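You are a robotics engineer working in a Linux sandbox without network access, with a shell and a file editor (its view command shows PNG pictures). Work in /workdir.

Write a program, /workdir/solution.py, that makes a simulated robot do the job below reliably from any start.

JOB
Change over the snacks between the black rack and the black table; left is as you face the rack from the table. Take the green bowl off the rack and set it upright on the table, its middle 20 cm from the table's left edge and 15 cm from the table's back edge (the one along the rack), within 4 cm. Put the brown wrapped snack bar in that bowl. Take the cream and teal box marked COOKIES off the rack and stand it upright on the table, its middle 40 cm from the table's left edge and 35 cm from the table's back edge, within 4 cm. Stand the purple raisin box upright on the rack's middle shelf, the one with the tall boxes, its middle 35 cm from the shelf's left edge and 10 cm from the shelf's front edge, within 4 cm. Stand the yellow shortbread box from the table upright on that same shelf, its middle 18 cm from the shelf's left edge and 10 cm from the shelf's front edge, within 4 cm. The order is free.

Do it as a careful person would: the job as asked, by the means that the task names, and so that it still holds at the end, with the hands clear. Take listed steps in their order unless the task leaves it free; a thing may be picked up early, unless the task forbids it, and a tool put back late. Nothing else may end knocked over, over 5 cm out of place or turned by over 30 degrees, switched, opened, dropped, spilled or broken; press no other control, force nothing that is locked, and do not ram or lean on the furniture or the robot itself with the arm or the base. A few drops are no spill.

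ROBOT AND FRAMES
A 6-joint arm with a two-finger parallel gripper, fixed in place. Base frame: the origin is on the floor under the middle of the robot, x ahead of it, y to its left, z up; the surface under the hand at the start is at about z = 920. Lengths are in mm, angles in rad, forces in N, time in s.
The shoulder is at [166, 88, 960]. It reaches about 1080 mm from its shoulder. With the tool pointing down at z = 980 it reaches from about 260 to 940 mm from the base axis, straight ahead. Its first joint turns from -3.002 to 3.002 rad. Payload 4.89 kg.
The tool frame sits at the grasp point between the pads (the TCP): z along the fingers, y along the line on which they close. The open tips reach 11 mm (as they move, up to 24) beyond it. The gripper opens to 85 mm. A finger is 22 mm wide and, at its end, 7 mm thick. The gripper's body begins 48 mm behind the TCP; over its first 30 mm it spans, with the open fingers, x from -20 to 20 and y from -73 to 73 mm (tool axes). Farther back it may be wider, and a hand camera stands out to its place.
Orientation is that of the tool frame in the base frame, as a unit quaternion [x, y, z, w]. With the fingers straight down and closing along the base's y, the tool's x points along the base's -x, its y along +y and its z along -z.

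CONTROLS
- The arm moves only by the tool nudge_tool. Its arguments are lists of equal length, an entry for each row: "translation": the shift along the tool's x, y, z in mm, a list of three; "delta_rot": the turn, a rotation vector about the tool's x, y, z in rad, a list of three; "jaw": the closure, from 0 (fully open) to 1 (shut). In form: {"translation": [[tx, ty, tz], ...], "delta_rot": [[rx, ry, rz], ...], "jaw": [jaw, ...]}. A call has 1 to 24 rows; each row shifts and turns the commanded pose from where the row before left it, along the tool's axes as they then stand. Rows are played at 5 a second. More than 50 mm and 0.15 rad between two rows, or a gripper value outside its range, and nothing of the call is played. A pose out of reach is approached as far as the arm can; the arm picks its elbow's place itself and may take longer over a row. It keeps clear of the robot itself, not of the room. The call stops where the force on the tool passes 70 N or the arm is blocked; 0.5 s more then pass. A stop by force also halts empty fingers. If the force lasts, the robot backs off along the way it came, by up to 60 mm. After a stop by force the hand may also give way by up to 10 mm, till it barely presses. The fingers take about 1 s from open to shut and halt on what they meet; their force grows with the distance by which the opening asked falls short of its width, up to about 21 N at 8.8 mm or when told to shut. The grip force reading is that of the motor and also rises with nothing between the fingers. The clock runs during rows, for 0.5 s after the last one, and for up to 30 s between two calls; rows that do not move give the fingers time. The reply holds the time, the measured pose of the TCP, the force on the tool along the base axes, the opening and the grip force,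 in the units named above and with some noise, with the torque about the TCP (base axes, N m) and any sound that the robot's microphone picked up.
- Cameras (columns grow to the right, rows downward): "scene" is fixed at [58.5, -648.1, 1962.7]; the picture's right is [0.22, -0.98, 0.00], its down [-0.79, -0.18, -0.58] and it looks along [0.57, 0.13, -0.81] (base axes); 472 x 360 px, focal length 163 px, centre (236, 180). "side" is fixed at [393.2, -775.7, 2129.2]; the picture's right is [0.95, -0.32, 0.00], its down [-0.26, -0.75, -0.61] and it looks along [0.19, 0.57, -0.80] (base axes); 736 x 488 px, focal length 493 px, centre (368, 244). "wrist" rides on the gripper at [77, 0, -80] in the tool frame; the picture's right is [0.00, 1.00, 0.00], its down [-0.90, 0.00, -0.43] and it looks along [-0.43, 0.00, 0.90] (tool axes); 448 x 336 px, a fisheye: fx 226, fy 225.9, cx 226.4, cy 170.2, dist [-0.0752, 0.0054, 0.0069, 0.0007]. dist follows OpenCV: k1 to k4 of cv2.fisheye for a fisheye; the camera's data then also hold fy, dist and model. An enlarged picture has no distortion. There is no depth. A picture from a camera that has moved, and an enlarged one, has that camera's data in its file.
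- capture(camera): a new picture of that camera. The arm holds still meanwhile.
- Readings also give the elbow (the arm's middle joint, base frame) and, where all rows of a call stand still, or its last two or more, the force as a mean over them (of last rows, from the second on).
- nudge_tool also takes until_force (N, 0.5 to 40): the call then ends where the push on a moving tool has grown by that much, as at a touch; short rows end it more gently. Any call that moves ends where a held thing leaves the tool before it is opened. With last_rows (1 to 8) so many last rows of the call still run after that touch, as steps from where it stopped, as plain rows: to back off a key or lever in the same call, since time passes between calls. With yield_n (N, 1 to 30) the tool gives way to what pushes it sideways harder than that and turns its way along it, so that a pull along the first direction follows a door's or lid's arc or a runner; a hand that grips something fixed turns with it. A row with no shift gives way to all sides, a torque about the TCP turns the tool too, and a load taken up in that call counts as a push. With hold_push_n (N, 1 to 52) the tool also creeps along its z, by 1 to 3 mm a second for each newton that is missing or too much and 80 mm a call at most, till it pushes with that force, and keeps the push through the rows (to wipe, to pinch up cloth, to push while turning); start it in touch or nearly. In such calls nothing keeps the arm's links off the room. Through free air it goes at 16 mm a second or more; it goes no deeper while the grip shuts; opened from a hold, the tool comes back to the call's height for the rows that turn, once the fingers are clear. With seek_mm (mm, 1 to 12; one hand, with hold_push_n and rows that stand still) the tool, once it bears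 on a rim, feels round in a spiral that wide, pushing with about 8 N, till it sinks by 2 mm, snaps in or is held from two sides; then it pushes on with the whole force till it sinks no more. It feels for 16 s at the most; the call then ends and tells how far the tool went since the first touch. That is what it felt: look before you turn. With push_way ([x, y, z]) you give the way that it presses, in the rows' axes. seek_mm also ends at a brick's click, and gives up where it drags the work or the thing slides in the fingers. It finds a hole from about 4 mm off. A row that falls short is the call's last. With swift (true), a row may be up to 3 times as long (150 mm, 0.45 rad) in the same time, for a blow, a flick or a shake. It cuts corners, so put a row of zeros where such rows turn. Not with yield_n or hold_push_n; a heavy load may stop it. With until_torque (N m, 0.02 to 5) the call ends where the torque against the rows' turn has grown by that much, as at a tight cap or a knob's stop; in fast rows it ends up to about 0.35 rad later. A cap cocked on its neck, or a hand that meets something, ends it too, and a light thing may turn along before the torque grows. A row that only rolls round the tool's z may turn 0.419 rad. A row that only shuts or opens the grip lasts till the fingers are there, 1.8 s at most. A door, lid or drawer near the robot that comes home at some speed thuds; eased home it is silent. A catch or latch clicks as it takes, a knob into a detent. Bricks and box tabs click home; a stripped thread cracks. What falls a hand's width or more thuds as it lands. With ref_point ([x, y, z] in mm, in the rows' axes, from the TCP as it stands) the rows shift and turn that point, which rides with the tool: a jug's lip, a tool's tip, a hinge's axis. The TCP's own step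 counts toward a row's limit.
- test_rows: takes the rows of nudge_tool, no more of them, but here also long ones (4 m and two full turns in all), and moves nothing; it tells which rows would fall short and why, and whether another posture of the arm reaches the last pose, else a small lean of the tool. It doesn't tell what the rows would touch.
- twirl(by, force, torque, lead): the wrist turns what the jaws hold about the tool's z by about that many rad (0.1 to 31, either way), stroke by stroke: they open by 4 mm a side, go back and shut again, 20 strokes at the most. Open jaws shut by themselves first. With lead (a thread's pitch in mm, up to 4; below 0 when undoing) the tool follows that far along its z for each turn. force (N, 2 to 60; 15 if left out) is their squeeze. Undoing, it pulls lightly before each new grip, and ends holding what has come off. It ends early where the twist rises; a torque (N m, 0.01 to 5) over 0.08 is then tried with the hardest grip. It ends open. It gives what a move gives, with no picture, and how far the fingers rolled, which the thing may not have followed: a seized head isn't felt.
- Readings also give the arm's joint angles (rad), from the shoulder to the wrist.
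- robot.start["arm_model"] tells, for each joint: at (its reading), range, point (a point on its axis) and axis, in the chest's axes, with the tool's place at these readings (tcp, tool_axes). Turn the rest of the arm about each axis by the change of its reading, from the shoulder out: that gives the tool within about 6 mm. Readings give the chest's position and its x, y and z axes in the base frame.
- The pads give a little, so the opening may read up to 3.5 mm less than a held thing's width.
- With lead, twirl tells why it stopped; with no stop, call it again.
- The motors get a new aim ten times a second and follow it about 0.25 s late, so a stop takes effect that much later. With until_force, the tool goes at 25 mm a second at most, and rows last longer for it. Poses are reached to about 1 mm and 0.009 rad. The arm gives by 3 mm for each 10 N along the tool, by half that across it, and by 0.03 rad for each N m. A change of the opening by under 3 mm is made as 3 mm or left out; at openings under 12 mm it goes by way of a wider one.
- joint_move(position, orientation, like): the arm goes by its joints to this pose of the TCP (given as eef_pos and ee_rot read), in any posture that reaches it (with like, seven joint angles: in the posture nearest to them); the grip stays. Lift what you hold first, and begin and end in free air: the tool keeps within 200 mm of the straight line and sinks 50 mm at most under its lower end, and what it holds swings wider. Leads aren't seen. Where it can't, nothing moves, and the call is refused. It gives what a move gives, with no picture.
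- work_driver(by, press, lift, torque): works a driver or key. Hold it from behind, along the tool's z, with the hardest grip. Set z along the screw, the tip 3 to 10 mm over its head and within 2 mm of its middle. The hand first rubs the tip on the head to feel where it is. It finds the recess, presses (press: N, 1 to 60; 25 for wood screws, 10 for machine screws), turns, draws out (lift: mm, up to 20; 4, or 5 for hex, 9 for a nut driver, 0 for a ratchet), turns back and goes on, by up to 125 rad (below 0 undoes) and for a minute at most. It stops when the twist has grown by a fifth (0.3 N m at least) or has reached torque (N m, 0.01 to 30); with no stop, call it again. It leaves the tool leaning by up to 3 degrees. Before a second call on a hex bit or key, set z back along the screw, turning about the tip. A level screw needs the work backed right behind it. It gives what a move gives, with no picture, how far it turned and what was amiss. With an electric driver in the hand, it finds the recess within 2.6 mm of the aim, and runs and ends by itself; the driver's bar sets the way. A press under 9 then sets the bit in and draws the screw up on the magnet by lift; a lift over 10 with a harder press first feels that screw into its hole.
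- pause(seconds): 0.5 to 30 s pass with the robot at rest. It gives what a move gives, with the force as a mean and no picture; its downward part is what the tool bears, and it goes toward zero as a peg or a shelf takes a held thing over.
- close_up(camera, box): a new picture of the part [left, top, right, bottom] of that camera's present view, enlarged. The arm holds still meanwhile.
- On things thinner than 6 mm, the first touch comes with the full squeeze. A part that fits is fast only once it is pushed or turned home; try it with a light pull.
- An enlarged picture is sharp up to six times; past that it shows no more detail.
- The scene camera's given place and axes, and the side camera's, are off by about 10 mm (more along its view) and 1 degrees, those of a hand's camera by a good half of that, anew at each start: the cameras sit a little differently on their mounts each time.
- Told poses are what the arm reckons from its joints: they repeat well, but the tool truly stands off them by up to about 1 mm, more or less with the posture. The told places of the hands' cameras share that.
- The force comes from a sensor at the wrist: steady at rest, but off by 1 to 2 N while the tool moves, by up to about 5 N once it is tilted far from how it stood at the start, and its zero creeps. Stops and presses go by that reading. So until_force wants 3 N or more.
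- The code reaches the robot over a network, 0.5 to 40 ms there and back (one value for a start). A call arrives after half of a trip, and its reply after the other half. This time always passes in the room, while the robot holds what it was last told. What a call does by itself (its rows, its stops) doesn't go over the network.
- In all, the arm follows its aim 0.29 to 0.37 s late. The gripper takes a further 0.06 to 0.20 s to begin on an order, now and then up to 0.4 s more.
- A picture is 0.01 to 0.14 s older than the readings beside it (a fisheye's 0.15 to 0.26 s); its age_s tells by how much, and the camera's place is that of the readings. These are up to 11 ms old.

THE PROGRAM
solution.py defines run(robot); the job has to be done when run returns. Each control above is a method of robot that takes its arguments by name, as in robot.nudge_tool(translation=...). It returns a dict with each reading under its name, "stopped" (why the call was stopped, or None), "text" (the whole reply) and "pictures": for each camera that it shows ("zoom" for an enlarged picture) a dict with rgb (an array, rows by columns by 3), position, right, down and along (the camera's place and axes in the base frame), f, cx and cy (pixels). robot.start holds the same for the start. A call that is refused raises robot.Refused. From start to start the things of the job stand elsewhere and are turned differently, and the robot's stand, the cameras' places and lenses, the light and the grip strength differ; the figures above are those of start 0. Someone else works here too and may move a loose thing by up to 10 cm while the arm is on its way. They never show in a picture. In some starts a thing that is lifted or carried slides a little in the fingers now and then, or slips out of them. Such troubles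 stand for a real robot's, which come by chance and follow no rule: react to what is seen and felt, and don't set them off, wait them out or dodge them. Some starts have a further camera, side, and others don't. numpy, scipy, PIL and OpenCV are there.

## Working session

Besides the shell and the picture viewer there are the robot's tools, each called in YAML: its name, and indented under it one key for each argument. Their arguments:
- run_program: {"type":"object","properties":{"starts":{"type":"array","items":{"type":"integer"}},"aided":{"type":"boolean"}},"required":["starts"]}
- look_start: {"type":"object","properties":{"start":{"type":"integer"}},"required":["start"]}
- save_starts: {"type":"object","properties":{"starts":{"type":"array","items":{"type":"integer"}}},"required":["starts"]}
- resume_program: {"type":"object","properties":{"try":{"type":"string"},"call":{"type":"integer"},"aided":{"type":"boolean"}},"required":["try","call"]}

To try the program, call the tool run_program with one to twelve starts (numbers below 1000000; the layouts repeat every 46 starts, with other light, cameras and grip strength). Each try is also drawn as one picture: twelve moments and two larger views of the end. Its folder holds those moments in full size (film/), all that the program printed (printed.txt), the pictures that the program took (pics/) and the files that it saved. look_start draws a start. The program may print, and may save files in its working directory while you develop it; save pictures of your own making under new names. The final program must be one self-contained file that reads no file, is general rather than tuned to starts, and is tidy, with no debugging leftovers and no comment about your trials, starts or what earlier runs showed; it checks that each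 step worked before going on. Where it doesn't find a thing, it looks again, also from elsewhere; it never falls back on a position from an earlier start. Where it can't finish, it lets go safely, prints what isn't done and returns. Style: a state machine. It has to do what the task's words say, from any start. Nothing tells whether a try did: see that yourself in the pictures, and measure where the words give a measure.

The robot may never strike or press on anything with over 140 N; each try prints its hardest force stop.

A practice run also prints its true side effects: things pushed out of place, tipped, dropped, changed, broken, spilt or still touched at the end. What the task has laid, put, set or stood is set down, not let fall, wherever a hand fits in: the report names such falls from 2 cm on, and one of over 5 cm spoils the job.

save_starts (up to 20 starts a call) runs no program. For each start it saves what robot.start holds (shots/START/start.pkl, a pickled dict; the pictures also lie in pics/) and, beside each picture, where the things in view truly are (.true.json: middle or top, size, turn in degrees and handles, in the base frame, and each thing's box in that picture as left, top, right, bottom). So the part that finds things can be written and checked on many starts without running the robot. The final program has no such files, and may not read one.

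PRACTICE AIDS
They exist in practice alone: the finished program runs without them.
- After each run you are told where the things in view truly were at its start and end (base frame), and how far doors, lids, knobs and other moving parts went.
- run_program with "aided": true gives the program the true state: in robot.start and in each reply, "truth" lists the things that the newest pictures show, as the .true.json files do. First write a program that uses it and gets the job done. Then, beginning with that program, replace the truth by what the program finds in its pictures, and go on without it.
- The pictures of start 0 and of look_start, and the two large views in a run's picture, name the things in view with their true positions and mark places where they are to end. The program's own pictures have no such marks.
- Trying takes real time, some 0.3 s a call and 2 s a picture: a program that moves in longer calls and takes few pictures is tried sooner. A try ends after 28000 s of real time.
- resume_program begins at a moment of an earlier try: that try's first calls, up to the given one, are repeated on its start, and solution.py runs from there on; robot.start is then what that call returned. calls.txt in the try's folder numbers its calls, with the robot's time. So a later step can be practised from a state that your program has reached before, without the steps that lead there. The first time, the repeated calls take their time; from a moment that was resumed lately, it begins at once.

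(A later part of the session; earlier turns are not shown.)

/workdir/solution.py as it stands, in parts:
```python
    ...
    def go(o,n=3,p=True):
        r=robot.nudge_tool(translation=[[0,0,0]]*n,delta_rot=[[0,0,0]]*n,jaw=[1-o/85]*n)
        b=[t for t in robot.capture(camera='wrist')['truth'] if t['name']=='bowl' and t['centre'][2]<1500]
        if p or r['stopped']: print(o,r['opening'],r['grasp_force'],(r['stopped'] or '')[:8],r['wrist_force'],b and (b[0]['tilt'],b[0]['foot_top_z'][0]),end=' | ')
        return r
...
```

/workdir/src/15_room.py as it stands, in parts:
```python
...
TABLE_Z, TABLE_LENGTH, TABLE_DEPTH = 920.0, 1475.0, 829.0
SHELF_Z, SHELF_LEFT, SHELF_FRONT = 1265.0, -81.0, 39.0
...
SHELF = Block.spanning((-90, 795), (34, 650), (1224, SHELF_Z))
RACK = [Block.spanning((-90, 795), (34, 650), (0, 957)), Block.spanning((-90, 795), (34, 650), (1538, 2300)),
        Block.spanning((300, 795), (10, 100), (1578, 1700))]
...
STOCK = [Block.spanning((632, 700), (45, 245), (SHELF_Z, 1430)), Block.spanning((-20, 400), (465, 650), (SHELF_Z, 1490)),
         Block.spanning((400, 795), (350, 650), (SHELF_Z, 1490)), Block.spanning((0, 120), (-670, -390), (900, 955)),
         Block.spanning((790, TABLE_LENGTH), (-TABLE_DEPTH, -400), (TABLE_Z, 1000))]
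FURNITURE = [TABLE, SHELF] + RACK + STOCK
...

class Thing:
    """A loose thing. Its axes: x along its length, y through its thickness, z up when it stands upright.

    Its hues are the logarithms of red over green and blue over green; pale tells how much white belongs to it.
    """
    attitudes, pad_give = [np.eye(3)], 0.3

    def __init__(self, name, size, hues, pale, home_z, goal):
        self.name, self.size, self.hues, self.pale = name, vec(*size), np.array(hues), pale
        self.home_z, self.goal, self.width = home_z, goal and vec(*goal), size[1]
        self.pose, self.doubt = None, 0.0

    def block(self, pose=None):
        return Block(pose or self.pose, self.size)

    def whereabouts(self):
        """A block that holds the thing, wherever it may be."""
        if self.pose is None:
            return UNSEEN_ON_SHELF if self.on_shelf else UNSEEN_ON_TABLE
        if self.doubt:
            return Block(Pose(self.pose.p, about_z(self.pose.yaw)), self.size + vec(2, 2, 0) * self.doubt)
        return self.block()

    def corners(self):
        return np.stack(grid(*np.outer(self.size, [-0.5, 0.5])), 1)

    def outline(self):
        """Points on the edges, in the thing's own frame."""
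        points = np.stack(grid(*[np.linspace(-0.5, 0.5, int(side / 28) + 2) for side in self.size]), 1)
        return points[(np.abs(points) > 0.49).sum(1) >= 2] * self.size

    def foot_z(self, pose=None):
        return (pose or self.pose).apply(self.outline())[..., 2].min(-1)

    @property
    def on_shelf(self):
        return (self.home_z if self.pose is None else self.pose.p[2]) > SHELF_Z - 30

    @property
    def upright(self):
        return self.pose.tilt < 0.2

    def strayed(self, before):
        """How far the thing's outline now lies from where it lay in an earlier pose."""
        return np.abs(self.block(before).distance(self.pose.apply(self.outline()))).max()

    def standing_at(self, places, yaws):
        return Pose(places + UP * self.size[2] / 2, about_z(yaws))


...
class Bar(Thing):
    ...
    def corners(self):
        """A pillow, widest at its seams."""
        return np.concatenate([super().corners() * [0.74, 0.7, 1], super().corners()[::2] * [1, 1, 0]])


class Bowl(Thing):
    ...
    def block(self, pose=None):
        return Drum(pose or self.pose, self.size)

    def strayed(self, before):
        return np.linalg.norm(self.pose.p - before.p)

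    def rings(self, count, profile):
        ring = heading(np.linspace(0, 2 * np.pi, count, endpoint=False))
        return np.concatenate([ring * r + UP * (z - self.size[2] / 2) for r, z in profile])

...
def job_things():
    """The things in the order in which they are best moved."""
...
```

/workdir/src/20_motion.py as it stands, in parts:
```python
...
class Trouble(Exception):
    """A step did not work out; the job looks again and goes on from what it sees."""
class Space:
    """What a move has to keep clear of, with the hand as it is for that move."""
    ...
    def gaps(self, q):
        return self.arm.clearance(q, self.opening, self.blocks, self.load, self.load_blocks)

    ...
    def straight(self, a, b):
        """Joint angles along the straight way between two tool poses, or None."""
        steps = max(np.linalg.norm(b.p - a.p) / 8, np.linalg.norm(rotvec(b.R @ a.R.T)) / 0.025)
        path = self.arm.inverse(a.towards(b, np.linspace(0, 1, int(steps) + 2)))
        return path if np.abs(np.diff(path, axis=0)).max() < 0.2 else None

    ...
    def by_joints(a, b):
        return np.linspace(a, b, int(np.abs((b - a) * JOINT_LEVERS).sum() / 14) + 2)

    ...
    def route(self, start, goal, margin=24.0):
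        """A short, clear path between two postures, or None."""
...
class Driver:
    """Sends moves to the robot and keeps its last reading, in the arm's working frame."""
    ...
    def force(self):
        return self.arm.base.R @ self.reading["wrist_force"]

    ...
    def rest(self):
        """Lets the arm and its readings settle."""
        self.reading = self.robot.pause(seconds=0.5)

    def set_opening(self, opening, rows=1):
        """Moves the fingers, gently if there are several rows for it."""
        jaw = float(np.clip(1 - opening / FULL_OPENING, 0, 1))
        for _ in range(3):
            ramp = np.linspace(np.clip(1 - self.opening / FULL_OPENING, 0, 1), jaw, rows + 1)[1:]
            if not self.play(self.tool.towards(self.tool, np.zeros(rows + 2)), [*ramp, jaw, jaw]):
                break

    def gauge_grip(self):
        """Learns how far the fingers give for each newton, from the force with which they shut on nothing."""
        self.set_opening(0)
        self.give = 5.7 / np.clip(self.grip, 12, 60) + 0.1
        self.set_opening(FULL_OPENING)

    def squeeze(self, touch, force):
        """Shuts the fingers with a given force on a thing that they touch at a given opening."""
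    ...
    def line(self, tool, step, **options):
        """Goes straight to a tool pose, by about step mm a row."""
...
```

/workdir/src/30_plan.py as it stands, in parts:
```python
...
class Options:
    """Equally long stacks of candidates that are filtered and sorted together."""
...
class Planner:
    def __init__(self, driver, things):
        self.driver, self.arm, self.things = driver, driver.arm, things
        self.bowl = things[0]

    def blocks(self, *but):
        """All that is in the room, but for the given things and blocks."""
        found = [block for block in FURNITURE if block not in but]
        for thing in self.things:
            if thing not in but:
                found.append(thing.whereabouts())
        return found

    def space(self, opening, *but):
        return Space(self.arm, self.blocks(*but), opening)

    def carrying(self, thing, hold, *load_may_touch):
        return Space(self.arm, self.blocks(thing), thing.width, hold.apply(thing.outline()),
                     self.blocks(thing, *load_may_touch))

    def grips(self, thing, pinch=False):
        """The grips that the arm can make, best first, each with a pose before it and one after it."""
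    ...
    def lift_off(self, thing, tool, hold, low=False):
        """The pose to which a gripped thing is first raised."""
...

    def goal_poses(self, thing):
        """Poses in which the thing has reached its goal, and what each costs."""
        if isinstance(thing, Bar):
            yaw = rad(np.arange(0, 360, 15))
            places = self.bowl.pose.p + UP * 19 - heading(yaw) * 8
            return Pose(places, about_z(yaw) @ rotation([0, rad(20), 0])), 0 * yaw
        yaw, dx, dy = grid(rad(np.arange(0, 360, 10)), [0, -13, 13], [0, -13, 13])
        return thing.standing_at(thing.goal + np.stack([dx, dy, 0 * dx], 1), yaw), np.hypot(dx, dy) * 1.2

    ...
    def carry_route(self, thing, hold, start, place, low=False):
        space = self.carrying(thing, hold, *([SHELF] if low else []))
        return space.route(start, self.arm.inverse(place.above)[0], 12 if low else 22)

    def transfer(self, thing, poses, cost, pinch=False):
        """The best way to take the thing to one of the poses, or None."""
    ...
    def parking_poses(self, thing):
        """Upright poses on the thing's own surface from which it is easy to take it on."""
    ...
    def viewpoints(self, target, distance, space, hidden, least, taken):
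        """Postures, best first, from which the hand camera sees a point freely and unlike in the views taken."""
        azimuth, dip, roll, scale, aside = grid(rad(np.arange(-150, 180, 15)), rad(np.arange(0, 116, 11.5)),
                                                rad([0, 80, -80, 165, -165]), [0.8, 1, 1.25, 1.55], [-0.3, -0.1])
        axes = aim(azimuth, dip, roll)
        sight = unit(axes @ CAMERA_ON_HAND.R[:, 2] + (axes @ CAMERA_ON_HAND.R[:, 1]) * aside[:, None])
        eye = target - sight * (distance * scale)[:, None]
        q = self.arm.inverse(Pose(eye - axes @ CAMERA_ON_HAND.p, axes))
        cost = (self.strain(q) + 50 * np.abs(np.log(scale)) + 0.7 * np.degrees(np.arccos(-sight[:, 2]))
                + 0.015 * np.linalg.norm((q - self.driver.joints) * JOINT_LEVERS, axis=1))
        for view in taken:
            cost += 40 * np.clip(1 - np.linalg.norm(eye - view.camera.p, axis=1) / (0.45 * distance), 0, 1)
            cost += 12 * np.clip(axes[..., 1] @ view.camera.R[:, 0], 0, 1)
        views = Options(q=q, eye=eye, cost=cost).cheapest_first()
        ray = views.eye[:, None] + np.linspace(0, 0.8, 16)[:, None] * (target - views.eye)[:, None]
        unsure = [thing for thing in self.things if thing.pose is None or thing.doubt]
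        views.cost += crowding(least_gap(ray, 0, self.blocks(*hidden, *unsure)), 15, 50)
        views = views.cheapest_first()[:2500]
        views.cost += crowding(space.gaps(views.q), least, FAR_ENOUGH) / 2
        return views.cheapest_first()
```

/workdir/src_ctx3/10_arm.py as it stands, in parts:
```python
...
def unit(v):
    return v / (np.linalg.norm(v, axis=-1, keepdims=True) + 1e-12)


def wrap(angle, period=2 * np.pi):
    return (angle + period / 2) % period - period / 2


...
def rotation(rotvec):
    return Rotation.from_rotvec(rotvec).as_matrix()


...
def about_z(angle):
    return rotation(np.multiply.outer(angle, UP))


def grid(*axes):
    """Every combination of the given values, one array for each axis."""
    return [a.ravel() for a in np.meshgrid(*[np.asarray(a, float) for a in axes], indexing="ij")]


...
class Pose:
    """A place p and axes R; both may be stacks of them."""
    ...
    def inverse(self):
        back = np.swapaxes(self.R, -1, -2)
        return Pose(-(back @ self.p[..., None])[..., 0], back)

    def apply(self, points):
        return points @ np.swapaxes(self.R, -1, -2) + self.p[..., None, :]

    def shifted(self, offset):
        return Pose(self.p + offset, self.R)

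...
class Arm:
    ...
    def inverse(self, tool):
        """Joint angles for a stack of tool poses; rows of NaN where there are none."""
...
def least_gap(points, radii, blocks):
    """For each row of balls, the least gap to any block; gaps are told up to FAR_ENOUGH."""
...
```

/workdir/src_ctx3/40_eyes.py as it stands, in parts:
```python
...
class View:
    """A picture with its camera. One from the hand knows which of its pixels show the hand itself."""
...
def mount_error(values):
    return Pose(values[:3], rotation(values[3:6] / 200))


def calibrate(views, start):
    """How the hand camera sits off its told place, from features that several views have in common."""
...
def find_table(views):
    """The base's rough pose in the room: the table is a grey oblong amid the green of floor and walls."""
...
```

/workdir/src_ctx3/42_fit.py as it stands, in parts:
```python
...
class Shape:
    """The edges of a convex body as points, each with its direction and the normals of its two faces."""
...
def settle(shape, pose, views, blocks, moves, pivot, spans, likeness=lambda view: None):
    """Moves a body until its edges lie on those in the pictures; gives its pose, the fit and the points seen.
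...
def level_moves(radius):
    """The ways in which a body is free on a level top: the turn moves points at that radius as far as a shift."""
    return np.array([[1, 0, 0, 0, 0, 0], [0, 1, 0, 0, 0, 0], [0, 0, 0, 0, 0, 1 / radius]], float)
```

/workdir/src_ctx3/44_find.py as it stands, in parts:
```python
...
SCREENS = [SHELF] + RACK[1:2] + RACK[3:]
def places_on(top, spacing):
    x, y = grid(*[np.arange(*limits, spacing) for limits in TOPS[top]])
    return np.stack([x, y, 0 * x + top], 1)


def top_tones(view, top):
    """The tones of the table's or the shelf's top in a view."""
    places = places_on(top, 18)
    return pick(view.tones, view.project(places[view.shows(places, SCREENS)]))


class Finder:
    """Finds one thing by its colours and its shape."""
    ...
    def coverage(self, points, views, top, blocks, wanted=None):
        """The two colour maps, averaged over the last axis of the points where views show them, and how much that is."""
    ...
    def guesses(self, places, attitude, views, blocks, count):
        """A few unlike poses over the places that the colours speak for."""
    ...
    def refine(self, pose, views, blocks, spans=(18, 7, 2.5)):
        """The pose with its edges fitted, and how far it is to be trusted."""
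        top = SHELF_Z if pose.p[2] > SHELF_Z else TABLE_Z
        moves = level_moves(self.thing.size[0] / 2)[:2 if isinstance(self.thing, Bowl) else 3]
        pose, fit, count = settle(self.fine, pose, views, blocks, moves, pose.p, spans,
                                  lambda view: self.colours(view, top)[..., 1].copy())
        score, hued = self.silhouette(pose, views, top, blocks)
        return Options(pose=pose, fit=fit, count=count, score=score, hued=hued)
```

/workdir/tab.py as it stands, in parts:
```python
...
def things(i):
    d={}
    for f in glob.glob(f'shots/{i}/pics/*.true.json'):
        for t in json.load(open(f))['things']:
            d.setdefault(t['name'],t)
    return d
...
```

```bash
cd /workdir && cat > src/46_sight.py <<'EOF'


class Eyes:
    """Keeps the hand camera's views, and reads the furniture and the things from them."""
    TABLE_TOP = Shape(np.stack(grid((0, TABLE_LENGTH), (-TABLE_DEPTH, 0), (TABLE_Z - 1, TABLE_Z)), 1), 14)
    VIEWS_TO_TUNE = 16
    LEAST_MERIT, SURE_MERIT = 1.1, 1.38

    def __init__(self, driver, things):
        self.driver, self.arm, self.things = driver, driver.arm, things
        pictures = driver.reading["pictures"]
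        self.overview, self.first_views = View(pictures["scene"]), [View(pictures["wrist"], driver.opening)]
        self.last_views, self.mount, self.cast, self.tuned_with = [], np.zeros(6), None, 0

    def snap(self):
        self.driver.rest()
        view = View(self.driver.robot.capture(camera="wrist")["pictures"]["wrist"], self.driver.opening)
        view.camera = self.arm.base * view.told * mount_error(self.mount)
        self.last_views = self.last_views[-3:] + [view]
        if len(self.first_views) < self.VIEWS_TO_TUNE:
            self.first_views.append(view)
        return view

    def stand_in(self, base):
        self.arm.stand_in(base)
        for view in self.first_views + self.last_views:
            view.camera = base * view.told * mount_error(self.mount)

    def find_room(self):
        """Finds the table with no knowledge of where it is; tells whether that worked."""
        self.stand_in(Pose(np.zeros(3)))
        self.stand_in(find_table([self.overview] + self.first_views))
        return self.tune((60, 20, 7, 3)) > 0.6

    def tune(self, spans=(16, 6, 3)):
        """Works out the camera's mount, the table's place and the colour cast; tells how well the table fits."""
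        self.mount, self.tuned_with = calibrate(self.first_views, self.mount), len(self.first_views)
        self.stand_in(self.arm.base)
        error, fit, _ = settle(self.TABLE_TOP, Pose(np.zeros(3)), self.first_views, [SHELF] + RACK[1:] + STOCK[3:],
                               level_moves(700), vec(300, -400, TABLE_Z), spans)
        self.stand_in(error.inverse() * self.arm.base)
        tones = np.concatenate([top_tones(view, TABLE_Z) for view in self.first_views])
        self.cast = np.median(tones - tones[:, 1:2], 0)
        return fit

    def neighbours(self, thing):
        """The blocks of the other standing things whose places are known."""
        return [other.block() for other in self.things
                if other is not thing and other.pose is not None and not other.doubt and not isinstance(other, Bar)]

    def search(self, thing, views, places):
        """The pose over the places that suits the thing best, or None; and whether that is beyond doubt."""
        if self.tuned_with < len(self.first_views):
            self.tune()
        finder, neighbours = Finder(thing, self.cast), self.neighbours(thing)
        best, merit = None, self.LEAST_MERIT
        for attitude in thing.attitudes:
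            poses = finder.guesses(places, attitude, views, SCREENS + neighbours, 4)
            if thing.pose is not None and abs(thing.pose.R[2] @ attitude[2]) > 0.8:
                poses.append(thing.resting(thing.pose))
            for pose in poses:
                pose, worth = finder.refine(pose, views, SCREENS + neighbours)
                if worth > merit and least_gap(pose.apply(finder.inside)[None], 0, neighbours + STOCK)[0] > -4:
                    best, merit = pose, worth
            if merit > self.SURE_MERIT:
                break
        return best, merit > self.SURE_MERIT

    def follow(self, thing, view, held=()):
        """The thing's pose if a close view bears it out, else one near it that fits the view, else None."""
        shape, moves = Shape(thing.corners(), 7), level_moves(thing.size[0] / 2)
        blocks = SCREENS + self.neighbours(thing) + list(held)

        def fitted(poses, ways, spans):
            fits = [settle(shape, pose, [view], blocks, ways, pose.p, spans) for pose in poses]
            return sorted([fit[:2] for fit in fits if fit[2] > 35], key=lambda fit: -fit[1])

        own = fitted([thing.pose], moves, (5, 2))
        shifts = np.stack(grid(np.arange(-96, 97, 24), np.arange(-96, 97, 24), [0]), 1)
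        rivals = fitted([thing.pose.shifted(shift) for shift in shifts if np.hypot(*shift[:2]) < 112], moves[:2], (14,))
        rivals = fitted([pose for pose, _ in rivals[:5]], moves, (5, 2))
        rival, rival_fit = next((fit for fit in rivals if np.linalg.norm(fit[0].p - thing.pose.p) > 16), (None, 0))
        if not own or own[0][1] > max(0.6, rival_fit - 0.07):
            return thing.pose
        return rival if rival_fit > 0.72 else None

    def misses(self, thing, views):
        """Whether views that were taken for something else show that the thing has gone from its place."""
        views = [view for view in views if np.linalg.norm(view.camera.p - thing.pose.p) < 600]
        finder = Finder(thing, self.cast)
        _, fit, count = settle(finder.fine, thing.pose, views, SCREENS + self.neighbours(thing),
                               level_moves(thing.size[0] / 2), thing.pose.p, (12, 4))
        return count > 70 and fit < 0.58

    def finds_in(self, bowl, bar, views):
        """Whether the bowl shows the bar's colours within."""
        inside = bowl.pose.apply(bowl.rings(24, [(10, 25), (24, 25), (38, 28)]))
        return Finder(bar, self.cast).coverage(lambda view: inside, views, bowl.top, SCREENS)[0][0] > 0.15
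EOF
cat > src/50_job.py <<'EOF'


# ----------------------------------------------------------------------------
# The job
# ----------------------------------------------------------------------------
class Job:
    """A state machine: each state is a method that returns the next one."""
    GOAL_TOLERANCE, MAY_BE_MOVED = 27.0, 100.0
    TRIES_EACH, MOST_TROUBLES = 8, 25
    # Drawn-in postures from which the hand camera looks round without coming near any furniture.
    LOOKOUTS = np.array([(0.2, -0.66, 1.45, 1.5, 1.85, -2.45), (-0.7, -0.66, 1.45, 1.6, 1.95, -2.45),
                         (-0.75, -0.66, 1.45, 1.5, 2.25, -2.45)])
    # For each top, the points to look at in a search, and from how far.
    SWEEPS = {TABLE_Z: ([(250, -480, TABLE_Z), (550, -300, TABLE_Z), (300, -180, TABLE_Z)], 480),
              SHELF_Z: ([(230, 190, SHELF_Z + 30), (470, 170, SHELF_Z + 50), (370, 200, SHELF_Z + 40)], 380)}

    def __init__(self, robot):
        self.robot, self.things, self.driver = robot, job_things(), Driver(robot)
        self.arm, self.planner = self.driver.arm, Planner(self.driver, self.things)
        self.eyes, self.bowl, self.bar = Eyes(self.driver, self.things), self.things[0], self.things[-1]
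        self.tries, self.parked, self.false_alarms = Counter(), Counter(), Counter()
        self.troubles, self.room_found, self.checked = 0, False, set()
        self.thing = self.plan = self.hold = self.place = None

    def run(self):
        state = self.find_room
        while state is not None:
            try:
                state = state()
            except (Trouble, self.robot.Refused) as trouble:
                print(f"{state.__name__}: {trouble}")
                self.troubles += 1
                state = self.recover if self.troubles < self.MOST_TROUBLES else \
                    self.give_up if self.troubles == self.MOST_TROUBLES else self.finish

    # States ------------------------------------------------------------------
    def find_room(self):
        """Draws the arm in, looks round and finds the table; each new attempt tips the camera further."""
        self.driver.gauge_grip()
        space, q = Space(self.arm, [], FULL_OPENING), self.driver.joints
        for posture in [[max(q[0], -0.8), *FOLDED[1:5], q[5]], *self.LOOKOUTS - vec(0, 0, 0, 0.15, 0, 0) * self.troubles]:
            self.travel(space.by_joints(self.driver.joints, posture), space)
            self.eyes.snap()
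        self.room_found = self.eyes.find_room()
        if not self.room_found:
            raise Trouble("the table is not to be made out")
        return self.survey

    def survey(self):
        """Looks over the table and the shelf for the things."""
        self.sweep(TABLE_Z, least_gap=45)
        self.eyes.tune()
        views = {TABLE_Z: self.eyes.first_views[:], SHELF_Z: self.sweep(SHELF_Z)}
        for thing in self.things:
            thing.pose, sure = self.eyes.search(thing, views[thing.top], places_on(thing.top, 13))
            thing.doubt = 0.0 if sure else 25.0
        return self.choose

    def choose(self):
        """Picks the next thing to move and plans how; only if none can go to its goal is one put aside."""
        self.update()
        for make_room in (False, True):
            for thing in self.things:
                if not self.is_waiting(thing) or (thing is self.bar and self.is_waiting(self.bowl) and not make_room):
                    continue
                self.update(thing, *[self.bowl] * (thing is self.bar))
                self.plan = self.plan_for(thing, make_room) if self.is_waiting(thing) else None
                if self.plan is not None:
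                    self.thing = thing
                    self.tries[thing] += 1
                    return self.approach
        return self.inspect

    def approach(self):
        """Takes the open hand to just before the thing, and looks whether it is still there."""
        thing, path = self.thing, self.plan.path
        space = self.planner.space(thing.open_to)
        self.checked.clear()
        self.driver.set_opening(thing.open_to)
        self.travel(path, space)
        if self.eyes.follow(thing, self.eyes.snap()) is thing.pose or self.false_alarms[thing] >= 2:
            return self.take
        print(f"The {thing.name} is not where it was.")
        before, thing.doubt = thing.pose, self.MAY_BE_MOVED
        near = Space(self.arm, [thing.whereabouts()], thing.open_to).gaps(path) < 24
        self.travel(path[max(np.argmax(near) - 2, 0):][::-1], space)
        self.driver.set_opening(FULL_OPENING)
        self.update(thing)
        self.false_alarms[thing] += thing.pose is not None and thing.strayed(before) < 10
        return self.choose

    def take(self):
        """Closes in and grips."""
        thing, grip = self.thing, self.plan.grip
        thing.doubt = 30.0
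        if self.driver.line(grip.tool, 5, until_force=6):
            raise Trouble(f"the hand met something on its way to the {thing.name}")
        if thing.grip_force is None:
            self.driver.set_opening(0)
        else:
            self.driver.squeeze(thing.width - thing.pad_give, thing.grip_force)
        if not self.is_holding(thing):
            raise Trouble(f"the fingers did not close on the {thing.name}")
        self.hold = grip.hold
        return self.lift

    def lift(self):
        raised = self.planner.lift_off(self.thing, self.driver.tool, self.hold, self.plan.low)
        if raised is not None:
            self.check(self.driver.line(raised, 6))
        return self.carry

    def carry(self):
        """Takes the held thing to just over its place."""
        thing, plan = self.thing, self.plan
        places = self.planner.places(thing, self.hold, plan.poses, plan.pose_cost, self.driver.joints, plan.low)
        for i in [i for i in (0, 3, 12, 40) if i < len(places)]:
            path = self.planner.carry_route(thing, self.hold, self.driver.joints, places[i], plan.low)
            if path is not None:
                self.place = places[i]
                self.travel(path, self.planner.carrying(thing, self.hold), 0.7)
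                return self.aim_at_bowl if thing is self.bar and self.bowl.contains(self.place.pose) else self.set_down
        raise Trouble(f"there is no way to carry the {thing.name}")

    def aim_at_bowl(self):
        """Looks whether the bowl is still under the bar."""
        pose = self.eyes.follow(self.bowl, self.eyes.snap(), [self.bar.block(self.driver.tool * self.hold)])
        if pose is None or pose is self.bowl.pose:
            return self.set_down
        self.bowl.pose = pose
        self.plan.poses, self.plan.pose_cost = self.planner.goal_poses(self.bar)
        raise Trouble("the bowl is not where it was")

    def set_down(self):
        """Lowers the thing until the top under it bears its weight."""
        self.driver.rest()
        hanging = self.driver.force[2]
        for height, step in ((12, 5), (-14, 1.6), (-14, 1.6), (-14, 1.6)):
            stopped = self.driver.line(self.place.tool.shifted(UP * height), step, until_force=4)
            self.check()
            if stopped:
                self.driver.rest()
                if self.driver.force[2] > hanging + 0.9:
                    return self.release
        raise Trouble(f"the {self.thing.name} did not touch down")

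    def release(self):
        thing, place = self.thing, self.place
        self.driver.set_opening(thing.release_to, rows=4)
        self.let_go(doubt=12.0)
        self.check(self.driver.line(self.driver.tool.shifted(place.after.p - place.tool.p), 10))
        self.driver.set_opening(FULL_OPENING)
        return self.choose

    def recover(self):
        """Goes on with a thing that is still in the hand; else draws the hand back to look anew."""
        thing = self.thing
        if not self.room_found:
            return self.find_room if self.troubles < 3 else self.finish
        if self.hold is not None and self.is_holding(thing):
            self.tries[thing] += 1
            if self.tries[thing] == self.TRIES_EACH - 2:
                self.plan.poses, self.plan.pose_cost = self.planner.parking_poses(thing)
            return self.lift if self.tries[thing] <= self.TRIES_EACH else self.give_up
        if self.hold is not None:
            self.let_go(self.MAY_BE_MOVED)
        self.draw_back()
        return self.choose

    def inspect(self):
        """Looks at all that has not been seen since the last move; what is not right is taken up again."""
        seen = len(self.checked)
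        self.update(*self.things)
        return self.choose if len(self.checked) > seen else self.finish

    def give_up(self):
        """Lowers a held thing on to whatever is under it and lets go."""
        if self.hold is not None:
            if self.is_holding(self.thing) and not self.driver.line(self.driver.tool.shifted(-UP * 500), 3, until_force=5):
                return self.finish
            self.let_go(self.MAY_BE_MOVED)
            self.draw_back()
        return self.finish

    def finish(self):
        undone = [thing.name for thing in self.things if not self.is_done(thing)]
        print("Not done: " + ", ".join(undone) if undone else "All done.")

    # What the states know ----------------------------------------------------
    def is_done(self, thing):
        if thing.pose is None or thing.doubt:
            return False
        if thing is self.bar:
            return self.bowl.contains(thing.pose)
        offset = thing.pose.p - UP * thing.size[2] / 2 - thing.goal
        return thing.upright and np.hypot(*offset[:2]) < self.GOAL_TOLERANCE and abs(offset[2]) < 15

    def is_waiting(self, thing):
        return thing.pose is not None and not self.is_done(thing) and self.tries[thing] < self.TRIES_EACH

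    def is_holding(self, thing):
        return self.driver.grip > 3 and max(thing.width - 9, 1.5) < self.driver.opening < thing.width + 7

    def check(self, stopped=None):
        if self.hold is not None and not self.is_holding(self.thing):
            raise Trouble(f"the {self.thing.name} has left the fingers")
        if stopped:
            raise Trouble(stopped)

    def plan_for(self, thing, make_room):
        """A transfer to the goal; failing that, one to a place from which the thing is easier to take."""
        plan, awkward = None, isinstance(thing, Box) and thing.on_shelf
        if not make_room and (thing is not self.bar or self.bowl.pose is not None):
            plan = self.planner.transfer(thing, *self.planner.goal_poses(thing))
        if plan is None and (make_room or awkward) and self.parked[thing] < 3:
            parking = self.planner.parking_poses(thing)
            plan = self.planner.transfer(thing, *parking)
            if plan is None and awkward and thing.upright:
                plan = self.planner.transfer(thing, *parking, pinch=True)
            self.parked[thing] += plan is not None
        return plan

    # Moving ------------------------------------------------------------------
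    def travel(self, path, space, pace=1.0):
        self.check(self.driver.follow(path, pace * np.interp(space.gaps(path), [10, 50], [0.35, 0.95])))

    def let_go(self, doubt):
        """Notes that the thing is out of the hand, somewhere near where it was held."""
        thing = self.thing
        thing.pose, thing.doubt, self.hold = thing.resting(self.driver.tool * self.hold), doubt, None

    def draw_back(self):
        """Opens the hand and takes it away from the thing that it was at."""
        if self.thing is not None:
            self.driver.set_opening(self.thing.open_to, rows=3)
            way_out = self.planner.way_out(self.thing)
            if way_out is not None:
                self.driver.line(way_out, 5, until_force=10)
        self.driver.set_opening(FULL_OPENING)

    # Looking -----------------------------------------------------------------
    def look_at(self, target, distance, hidden=(), least_gap=28, unlike=2):
        """Takes a picture of a point from the best viewpoint that differs from those of the last pictures."""
        space = self.planner.space(self.driver.opening)
        views = self.planner.viewpoints(target, distance, space, hidden, least_gap, self.eyes.last_views[-unlike:])
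        for i in [i for i in (0, 10, 50) if i < len(views)]:
            path = space.route(self.driver.joints, views.q[i], max(least_gap - 5, 24))
            if path is not None:
                self.travel(path, space)
                break
        return self.eyes.snap()

    def sweep(self, top, least_gap=28):
        spots, distance = self.SWEEPS[top]
        return [self.look_at(vec(*spot), distance, least_gap=least_gap) for spot in spots]

    def update(self, *wanted):
        """Looks at the wanted things and at all whose places are in doubt, unless that has just been done."""
        while True:
            due = [thing for thing in self.things if thing not in self.checked
                   and (thing in wanted or thing.pose is None or thing.doubt)]
            if not due:
                return
            thing = max(due, key=lambda thing: thing.doubt)
            if thing is self.bar and self.bowl not in self.checked and self.bowl.contains(thing.pose):
                thing = self.bowl
            self.locate(thing)
            self.checked.add(thing)

    def locate(self, thing):
        """Looks closely where a thing should be and, failing that, searches its own top and then the other."""
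        for top in (None, thing.top, TABLE_Z + SHELF_Z - thing.top):
            if top is not None:
                thing.pose, thing.top = None, top
                thing.pose, thing.doubt = self.eyes.search(thing, self.sweep(top), places_on(top, 13))[0], 25.0
            if thing.pose is not None and self.look_closely(thing):
                return
        thing.pose, thing.top = None, TABLE_Z + SHELF_Z - thing.top

    def look_closely(self, thing):
        """Fixes a thing's pose from two near views; tells whether it was there."""
        for attempt in range(3):
            aimed, distance = thing.pose.p, 300 + thing.doubt
            views = [self.look_at(aimed, distance, [thing], unlike=2 + 2 * (attempt > 0)) for _ in range(2)]
            places = places_on(thing.top, 12)
            pose, sure = self.eyes.search(thing, views, places[np.linalg.norm((places - aimed)[:, :2], axis=1) < 190])
            if sure and distance < 340 and np.linalg.norm(pose.p - aimed) < 110:
                thing.pose, thing.doubt = pose, 0.0
                self.note_the_rest(thing, views)
                return True
            if pose is None and attempt > 0:
                break
            thing.pose, thing.doubt = pose or thing.pose, 15.0 if sure else 35.0 if pose else self.MAY_BE_MOVED
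        return False

    def note_the_rest(self, thing, views):
        """Takes from views of one thing what they show of the others."""
        if thing is self.bowl and self.eyes.finds_in(thing, self.bar, views):
            self.bar.pose, self.bar.doubt = thing.pose.shifted(UP * 12), 0.0
            self.checked.add(self.bar)
        for other in self.things:
            if other is not thing and other not in self.checked and other.pose is not None and not other.doubt:
                if not (other is self.bar and self.is_done(other)) and self.eyes.misses(other, views):
                    other.doubt = self.MAY_BE_MOVED


def run(robot):
    Job(robot).run()
EOF
python - <<'EOF'
def sub(f,a,b):
    s=open(f).read(); assert s.count(a)==1,(f,a,s.count(a)); open(f,'w').write(s.replace(a,b))
def between(f,a,b,new):
    s=open(f).read(); i=s.index(a); j=s.index(b,i); open(f,'w').write(s[:i]+new+s[j:])
f='src/15_room.py'
between(f,'    def __init__(self, name, size','    def block(','''    def __init__(self, name, size, hues, pale, top, goal):
        self.name, self.size, self.hues, self.pale = name, vec(*size), np.array(hues), pale
        self.top, self.goal, self.width = top, goal and vec(*goal), size[1]
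        self.pose, self.doubt = None, 0.0

    @property
    def pose(self):
        return self._pose

    @pose.setter
    def pose(self, pose):
        self._pose = pose
        if pose is not None:
            self.top = top_under(pose.p)

''')
between(f,'    def foot_z(','    @property\n    def upright','''    @property
    def on_shelf(self):
        return self.top == SHELF_Z

''')
sub(f,'''    def standing_at(''','''    def resting(self, pose):
        """The pose in which the thing comes to rest when it is let go in another."""
        k = np.argmax(np.abs(pose.R[2]))
        turn = np.cross(pose.R[:, k] * np.sign(pose.R[2, k]), UP)
        return Pose([*pose.p[:2], top_under(pose.p) + self.size[k] / 2],
                    rotation(unit(turn) * np.arcsin(np.linalg.norm(turn))) @ pose.R)

    def standing_at(''')
sub(f,'''

class Thing:''','''

def top_under(point):
    return SHELF_Z if point[2] > SHELF_Z and point[1] > SHELF_FRONT - 10 else TABLE_Z


class Thing:''')
sub(f,'''    def rings(''','''    def contains(self, pose):
        if pose is None or self.pose is None:
            return False
        return np.hypot(*(pose.p - self.pose.p)[:2]) < 45 and abs(pose.p[2] - self.pose.p[2]) < 45

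    def rings(''')
f='src/44_find.py'
sub(f,'''"""The pose with its edges fitted, and how far it is to be trusted."""
        top = SHELF_Z if pose.p[2] > SHELF_Z else TABLE_Z
''','''"""The pose with its edges fitted, and its merit: how well edges and colours agree with it."""
        top = top_under(pose.p)
''')
sub(f,"        return Options(pose=pose, fit=fit, count=count, score=score, hued=hued)","        return pose, (fit + score) * np.interp(count, [0, 60], [0.6, 1]) - 3 * max(0.08 - hued, 0)")
f='src/30_plan.py'
sub(f,"        self.bowl = things[0]\n","        self.bowl, self.bar = things[0], things[-1]\n")
between(f,"        found = [block for block in FURNITURE","    def space(",'''        if self.bowl in but and self.bowl.contains(self.bar.pose):
            but += (self.bar,)
        return ([block for block in FURNITURE if block not in but]
                + [thing.whereabouts() for thing in self.things if thing not in but])

''')
sub(f,"    def goal_poses(",'''    def way_out(self, thing):
        """A pose straight back from the thing that the hand is at, reached without nearing anything else."""
        tool, space = self.driver.tool, self.space(thing.open_to, thing)
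        back = -tool.R[:, 2]
        for distance in (90, 55, 25):
            for way in (back + 0.3 * UP, back, back * [1, 1, 0.3], back * [1, 1, 0], UP):
                goal = tool.shifted(unit(way) * distance)
                path = space.straight(tool, goal)
                if path is not None and space.gaps(path).min() > min(space.gaps(path[0])[0] - 1, 8):
                    return goal
        return None

    def goal_poses(''')
sub(f,"        for view in taken:\n","        cost += 25 * (target[2] > SHELF_Z) * (1 - unit(sight[:, :2])[:, 1])\n        for view in taken:\n")
EOF
cat > dev_tail.py <<'EOF'


def run(robot):
    import time,traceback,pickle,inspect
    np.set_printoptions(suppress=True,precision=1,linewidth=200)
    TN={'green bowl':'bowl'}; j=Job(robot); t0=time.time(); E=j.eyes; d=j.driver; tr={}; LOG=[]; TXT=[]; S={}
    def note(*a): TXT.append('[%.0f] '%d.reading['t']+' '.join(str(x) for x in a))
    def say(*a): print(*a); note(*a)
    aided='truth' in robot.start
    def upd(truth):
        for t in truth or []:
            if 'centre' in t and not(t['name']=='bowl' and t['centre'][2]>1580): tr[t['name']]=t
    base=None
    if aided:
        T=[t for t in robot.start['truth'] if t['name']=='black table'][0]; upd(robot.start['truth'])
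        base=(Pose(vec(*T['top'][:2],0),about_z(rad(T['yaw'])))*Pose([-737.2,414.5,0])).inverse()
    LOG.append(dict(start=robot.start,base=base and (base.p,base.R)))
    def err(thing,pose):
        t=tr.get(TN.get(thing.name,thing.name))
        if t is None or pose is None: return None
        q=j.arm.base*Pose(t['centre'],about_z(rad(t['yaw'])))
        return vec(*((pose.p-q.p)@q.R)[:2],0 if isinstance(thing,Bowl) else np.degrees(wrap(pose.yaw-q.yaw,np.pi)))
    cap=robot.capture
    class R:
        Refused=robot.Refused
        def __getattr__(s,k): return getattr(robot,k)
        def capture(s,**k):
            r=cap(**k); upd(r.get('truth'))
            LOG.append(dict(pic=r['pictures']['wrist'],truth=r.get('truth'),alltruth=dict(tr),reading={k:x for k,x in d.reading.items() if k not in('pictures','truth','text')},state=S.get('s'),thing=j.thing and j.thing.name,hold=j.hold and (j.hold.p,j.hold.R),
              caller=[f.function for f in inspect.stack()[2:6]],poses={t.name:t.pose and (t.pose.p,t.pose.R) for t in j.things},mybase=(j.arm.base.p,j.arm.base.R),mount=E.mount))
            return r
    d.robot=R()
    def hook(obj,name,after):
        f=getattr(obj,name)
        def g(*a,**k):
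            if obj is j and not a: S['s']=name if name in STATES else S.get('s')
            r=f(*a,**k); after(r,*a,**k); return r
        g.__name__=name; setattr(obj,name,g)
    STATES='find_room survey choose approach take lift carry aim_at_bowl set_down release recover inspect give_up finish'.split()
    def st(name):
        def after(n):
            if name=='choose' and n.__name__=='approach':
                z=j.plan.grip.tool.R[:,2]; note(f'PLAN {j.thing.name} az{np.degrees(np.arctan2(z[1],z[0])):.0f} dip{np.degrees(np.arcsin(-z[2])):.0f} cam{j.plan.grip.tool.R[2,0]:.1f} cost{j.plan.grip.cost:.0f} low{j.plan.low} to {j.plan.place.pose.p.round()}')
            if name=='take':
                note('took',d.opening,d.grip,'give %.2f'%d.give)
                if j.thing.grip_force and abs(d.grip-j.thing.grip_force)>5: say('  grip',j.thing.name,d.grip,d.opening)
            if name=='set_down':
                dz=d.tool.p[2]-j.place.tool.p[2]; note('down dz %.1f'%dz,d.force,d.opening,d.grip)
                if abs(dz)>9: say('  down',j.thing.name,'dz %.0f'%dz)
        return after
    for n in STATES: hook(j,n,st(n))
    def a_tune(fit,*a):
        e=base and (j.arm.base*base.inverse()); S['room']=e and vec(*(e.apply(vec(300,-150,0)[None])[0]-[300,-150,0])[:2],np.degrees(e.yaw))
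        note('tune',len(E.first_views),'fit %.2f'%fit,'mount',E.mount,'roomerr',S['room'])
        if fit<0.68 or (e and np.abs(S['room']).max()>14): say('  tune',len(E.first_views),'fit %.2f'%fit,S['room'])
    hook(E,'tune',a_tune)
    ref=Finder.refine
    def refine(s,*a,**k):
        r=ref(s,*a,**k); S.setdefault('m',[]).append((r[1],r[0])); return r
    Finder.refine=refine
    def a_search(r,thing,views,places):
        M=S.pop('m'); m=max([x[0] for x in M if x[1] is r[0]] or [x[0] for x in M]); e=err(thing,r[0])
        t=('search',len(LOG)-1,thing.name,len(views),'merit %.2f'%m,r[0] and r[0].p.round(),r[0] and 'yaw %.0f tilt %.0f'%(np.degrees(r[0].yaw),np.degrees(r[0].tilt)),'err',e)
        (say if not r[1] or (e is not None and np.abs(e).max()>(7 if len(views)==2 else 15)) else note)(' ',*t)
    hook(E,'search',a_search)
    hook(E,'follow',lambda r,thing,*a: (note if r is thing.pose and np.abs(err(thing,r) if aided else 0).max()<12 else say)('  follow',len(LOG)-1,thing.name,'same' if r is thing.pose else r and (r.p-thing.pose.p).round(),'err',err(thing,thing.pose)))
    hook(E,'misses',lambda r,thing,*a: r and say('  misses',len(LOG)-1,thing.name,err(thing,thing.pose)))
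    def a_play(r,tools,jaws=None,**o):
        if (r and not o) or (not r and np.linalg.norm(d.tool.p-tools.p[-1])>6): say('  PLAY',S.get('s'),str(r)[:60],d.tool.p,'aim',tools.p[-1])
    hook(d,'play',a_play)
    try: j.run()
    except Exception: traceback.print_exc()
    print('t %.0f real %.0f pics %d'%(d.reading['t'],time.time()-t0,len(LOG)),'room',S.get('room'))
    LOG[0]['final']=(j.arm.base.p,j.arm.base.R,E.mount)
    pickle.dump(LOG,open('log.pkl','wb')); open('notes.txt','w').write('\n'.join(TXT)+'\n')
EOF
cat > mk.sh <<'EOF'
cat src/*.py dev_tail.py > solution.py; python -m py_compile solution.py
EOF
sh mk.sh; python -m pyflakes solution.py 2>&1 | head; grep -n "foot_z\|home_z" src/*.py; df -h /workdir | tail -1; du -sh runs
```

```text
python3.13: No module named pyflakes
/dev/vda        252G  2.4G   79G   3% /
845M	runs
```

run_program:
  starts: [0,3]
  aided: true

```text
start 0: the program ran to its end; ended at 663 s after 297 calls; force stops 0; side effects: none; picture: runs/025_start0/film.png
truly, at the start (base frame, mm): bowl middle [742.0, -39.0, 1290.0], turned 131.0 degrees; black table top [709.0, -729.0, 920.0], turned -45.0 degrees; cookie box middle [948.0, -120.0, 1327.0], turned 121.0 degrees; raisin box middle [422.0, -276.0, 987.0], turned -146.0 degrees; rack's box shelf top [977.0, 83.0, 1265.0], turned -45.0 degrees; shortbread box middle [680.0, -490.0, 957.0], turned -156.0 degrees; snack bar middle [716.0, -251.0, 931.0], turned 6.0 degrees; mug middle [790.0, -126.0, 1614.0], turned -98.0 degrees
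truly, at the end (base frame, mm): bowl middle [520.0, -167.0, 945.0], turned -127.0 degrees; black table top [709.0, -729.0, 920.0], turned -45.0 degrees; cookie box middle [515.0, -446.0, 982.0], turned 24.0 degrees; raisin box middle [770.0, -7.0, 1332.0], turned -135.0 degrees; rack's box shelf top [977.0, 83.0, 1265.0], turned -45.0 degrees; shortbread box middle [651.0, 114.0, 1302.0], turned -135.0 degrees; snack bar middle [508.0, -160.0, 957.0], turned -30.0 degrees; camera low-voltage lead middle [208.0, -227.0, 913.0]; camera power brick middle [184.0, -332.0, 935.0], turned -45.0 degrees
set_down: the snack bar did not touch down
set_down: the snack bar did not touch down
set_down: the snack bar did not touch down
set_down: the snack bar did not touch down
set_down: the snack bar did not touch down
set_down: the snack bar did not touch down
set_down: the snack bar did not touch down
Not done: snack bar
t 663 real 746 pics 48 room [-1.3  0.3  0. ]

start 3: the program ran to its end; ended at 578 s after 258 calls; force stops 0; side effects: none; picture: runs/025_start3/film.png
truly, at the start (base frame, mm): bowl middle [769.0, -11.0, 1290.0], turned 132.0 degrees; black table top [744.0, -765.0, 920.0], turned -45.0 degrees; cookie box middle [957.0, -165.0, 1327.0], turned 12.0 degrees; raisin box middle [436.0, -331.0, 987.0], turned -122.0 degrees; rack's box shelf top [1012.0, 47.0, 1265.0], turned -45.0 degrees; shortbread box middle [721.0, -509.0, 957.0], turned 45.0 degrees; snack bar middle [731.0, -313.0, 931.0], turned 23.0 degrees
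truly, at the end (base frame, mm): bowl middle [555.0, -200.0, 945.0], turned -171.0 degrees; cookie box middle [550.0, -482.0, 982.0], turned -125.0 degrees; raisin box middle [805.0, -43.0, 1332.0], turned -125.0 degrees; rack's box shelf top [1012.0, 47.0, 1265.0], turned -45.0 degrees; shortbread box middle [686.0, 77.0, 1302.0], turned 45.0 degrees; snack bar middle [545.0, -197.0, 958.0], turned -15.0 degrees; mug middle [825.0, -161.0, 1614.0], turned -98.0 degrees; bowl middle [947.0, -268.0, 1602.0], turned -45.0 degrees; kettle corn box middle [1081.0, -326.0, 1345.0], turned 41.0 degrees
  PLAY carry stopped in row 17: the held thing left the tool; the command [ 276.7 -160.4 1040.4] aim [ 266.  -155.8 1008.9]
carry: the green bowl has left the fingers
  down raisin box dz 9
set_down: the snack bar did not touch down
All done.
t 578 real 692 pics 51 room [-1.  -0.1  0.2]
```

```bash
cd /workdir && cut -c1-170 runs/025_start0/notes.txt; grep -n "" runs/025_start0/calls.txt | tail -30 | cut -c1-200
```

```text
[26] tune 5 fit 0.76 mount [-0.7 -6.1 -0.3  0.9  1.5  1.8] roomerr [ 2.3  2.9 -0.2]
[59] tune 8 fit 0.77 mount [-1.1 -6.   1.1  0.5  1.7  1.9] roomerr [0.4 0.3 0.3]
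[79] tune 11 fit 0.79 mount [ 6.3 -0.5  0.6  2.1 -0.3  1.4] roomerr [-1.3  0.3  0. ]
[79]   search 10 green bowl 3 merit 1.94 [ 272.   98. 1290.] yaw 0 tilt 0 err [-0.8 -1.1  0. ]
[79]   search 10 cookie box 3 merit 1.76 [ 474.  183. 1327.] yaw 165 tilt 0 err [-0.6  2.4 -0.8]
[79]   search 10 shortbread box 8 merit 1.94 [ 549. -268.  958.] yaw 68 tilt 0 err [ 1.4  3.3 -0.9]
[79]   search 10 raisin box 8 merit 1.73 [ 215. -297.  988.] yaw 79 tilt 0 err [-0.3  2.3  0.4]
[79]   search 10 snack bar 8 merit 2.13 [405. -74. 930.] yaw 50 tilt 0 err [-0.7 -3.3 -1.4]
[102] tune 13 fit 0.80 mount [ 6.6 -0.5  0.7  2.2 -0.4  1.4] roomerr [-1.3  0.3  0. ]
[102]   search 12 green bowl 2 merit 1.98 [ 272.   98. 1290.] yaw 0 tilt 0 err [-0.8 -1.1  0. ]
[102] PLAN green bowl az90 dip62 cam-0.0 cost0 lowFalse to [ 200. -150.  944.]
[114]   follow 13 green bowl same err [-0.8 -1.1  0. ]
[120] took 3.5 17.0 give 0.46
[138] down dz -0.8 [-0.8 -0.6  0.1] 3.5 17.3
[164] tune 16 fit 0.80 mount [ 6.  -0.9  0.9  2.  -0.2  1.4] roomerr [-1.3  0.3  0. ]
[164]   search 15 green bowl 2 merit 2.09 [ 200. -152.  944.] yaw 0 tilt 0 err [-1.   0.8  0. ]
[181]   search 17 cookie box 2 merit 1.89 [ 474.  184. 1327.] yaw 166 tilt 0 err [-0.5  1.4 -0.2]
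[181] PLAN cookie box az-6 dip21 cam-0.9 cost24 lowFalse to [ 400. -350.  982.]
[194]   follow 18 cookie box same err [-0.5  1.4 -0.2]
[201] took 33.9 11.1 give 0.46
[227] down dz 1.4 [ 0.6 -0.2  1.6] 33.9 11.5
[246]   search 20 cookie box 2 merit 2.06 [ 399. -352.  982.] yaw 69 tilt 0 err [-0.9 -1.2 -0.1]
[267]   search 22 shortbread box 2 merit 2.06 [ 546. -266.  958.] yaw 69 tilt 0 err [0.8 0.4 0.1]
[267] PLAN shortbread box az77 dip45 cam-0.7 cost11 lowFalse to [  99.  139. 1302.]
[279]   follow 23 shortbread box same err [0.8 0.4 0.1]
[287] took 41.9 9.8 give 0.46
[307] down dz 1.3 [-0.3 -0.3  0.7] 41.6 8.7
[333]   search 25 shortbread box 2 merit 2.08 [ 100.  142. 1302.] yaw 89 tilt 0 err [-0.8  1.3 -0.6]
[354]   search 27 raisin box 2 merit 1.97 [ 215. -297.  988.] yaw 80 tilt 0 err [-0.3  1.9  0.8]
[354] PLAN raisin box az80 dip21 cam-0.9 cost3 lowFalse to [ 269.  139. 1332.]
[372]   follow 28 raisin box same err [-0.3  1.9  0.8]
[380] took 33.9 12.4 give 0.46
[400] down dz -0.1 [0.2 1.8 0.5] 33.9 12.2
[422]   search 30 raisin box 2 merit 1.84 [ 269.  136. 1332.] yaw 90 tilt 0 err [ 3.1  1.  -0. ]
[435]   search 32 green bowl 2 merit 2.03 [ 199. -152.  944.] yaw 0 tilt 0 err [-1.3 -0.7  0. ]
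[451]   search 34 snack bar 2 merit 2.14 [404. -72. 930.] yaw 51 tilt 0 err [ 0.3 -1.6 -0.4]
[451] PLAN snack bar az51 dip90 cam-0.0 cost0 lowFalse to [ 192. -156.  964.]
[459]   follow 35 snack bar same err [ 0.3 -1.6 -0.4]
[466] took 33.6 9.1 give 0.46
[474]   follow 36 green bowl same err [-1.3 -0.7  0. ]
[492]   follow 37 green bowl same err [-0.9 -2.9  0. ]
[509]   follow 38 green bowl same err [-0.9 -2.9  0. ]
[524]   follow 39 green bowl same err [-0.9 -2.9  0. ]
[539]   follow 40 green bowl same err [-0.9 -2.9  0. ]
[563] down dz -4.9 [ 0.4 -0.5  1.1] 33.3 8.0
[586]   search 42 snack bar 2 merit 2.17 [ 437. -153.  930.] yaw 20 tilt 0 err [ 1.3 -1.8 -0.4]
[600]   search 44 green bowl 2 merit 2.02 [ 201. -152.  944.] yaw 0 tilt 0 err [-0.4 -1.4  0. ]
[600] PLAN snack bar az20 dip90 cam-0.0 cost0 lowFalse to [ 193. -154.  964.]
[608]   follow 45 snack bar same err [ 1.3 -1.8 -0.4]
[615] took 33.6 8.0 give 0.46
[623]   follow 46 green bowl same err [-0.4 -1.4  0. ]
[641]   follow 47 green bowl same err [ 0.8 -3.   0. ]
268:268 607.6 s capture
269:269 611.5 s nudge_tool
270:270 613.5 s nudge_tool
271:271 615.0 s nudge_tool
272:272 617.3 s nudge_tool
273:273 621.6 s nudge_tool
274:274 622.7 s pause
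275:275 622.7 s capture
276:276 624.0 s pause
277:277 626.1 s nudge_tool
278:278 629.8 s nudge_tool
279:279 630.8 s pause
280:280 632.3 s nudge_tool
281:281 633.3 s pause
282:282 634.8 s nudge_tool
283:283 635.8 s pause
284:284 638.1 s nudge_tool
285:285 639.9 s nudge_tool
286:286 640.9 s pause
287:287 640.9 s capture
288:288 642.2 s pause
289:289 644.3 s nudge_tool
290:290 648.6 s nudge_tool
291:291 649.7 s pause
292:292 650.8 s nudge_tool
293:293 651.9 s nudge_tool
294:294 654.1 s nudge_tool
295:295 656.8 s nudge_tool
296:296 661.1 s nudge_tool
297:297 662.6 s nudge_tool
```

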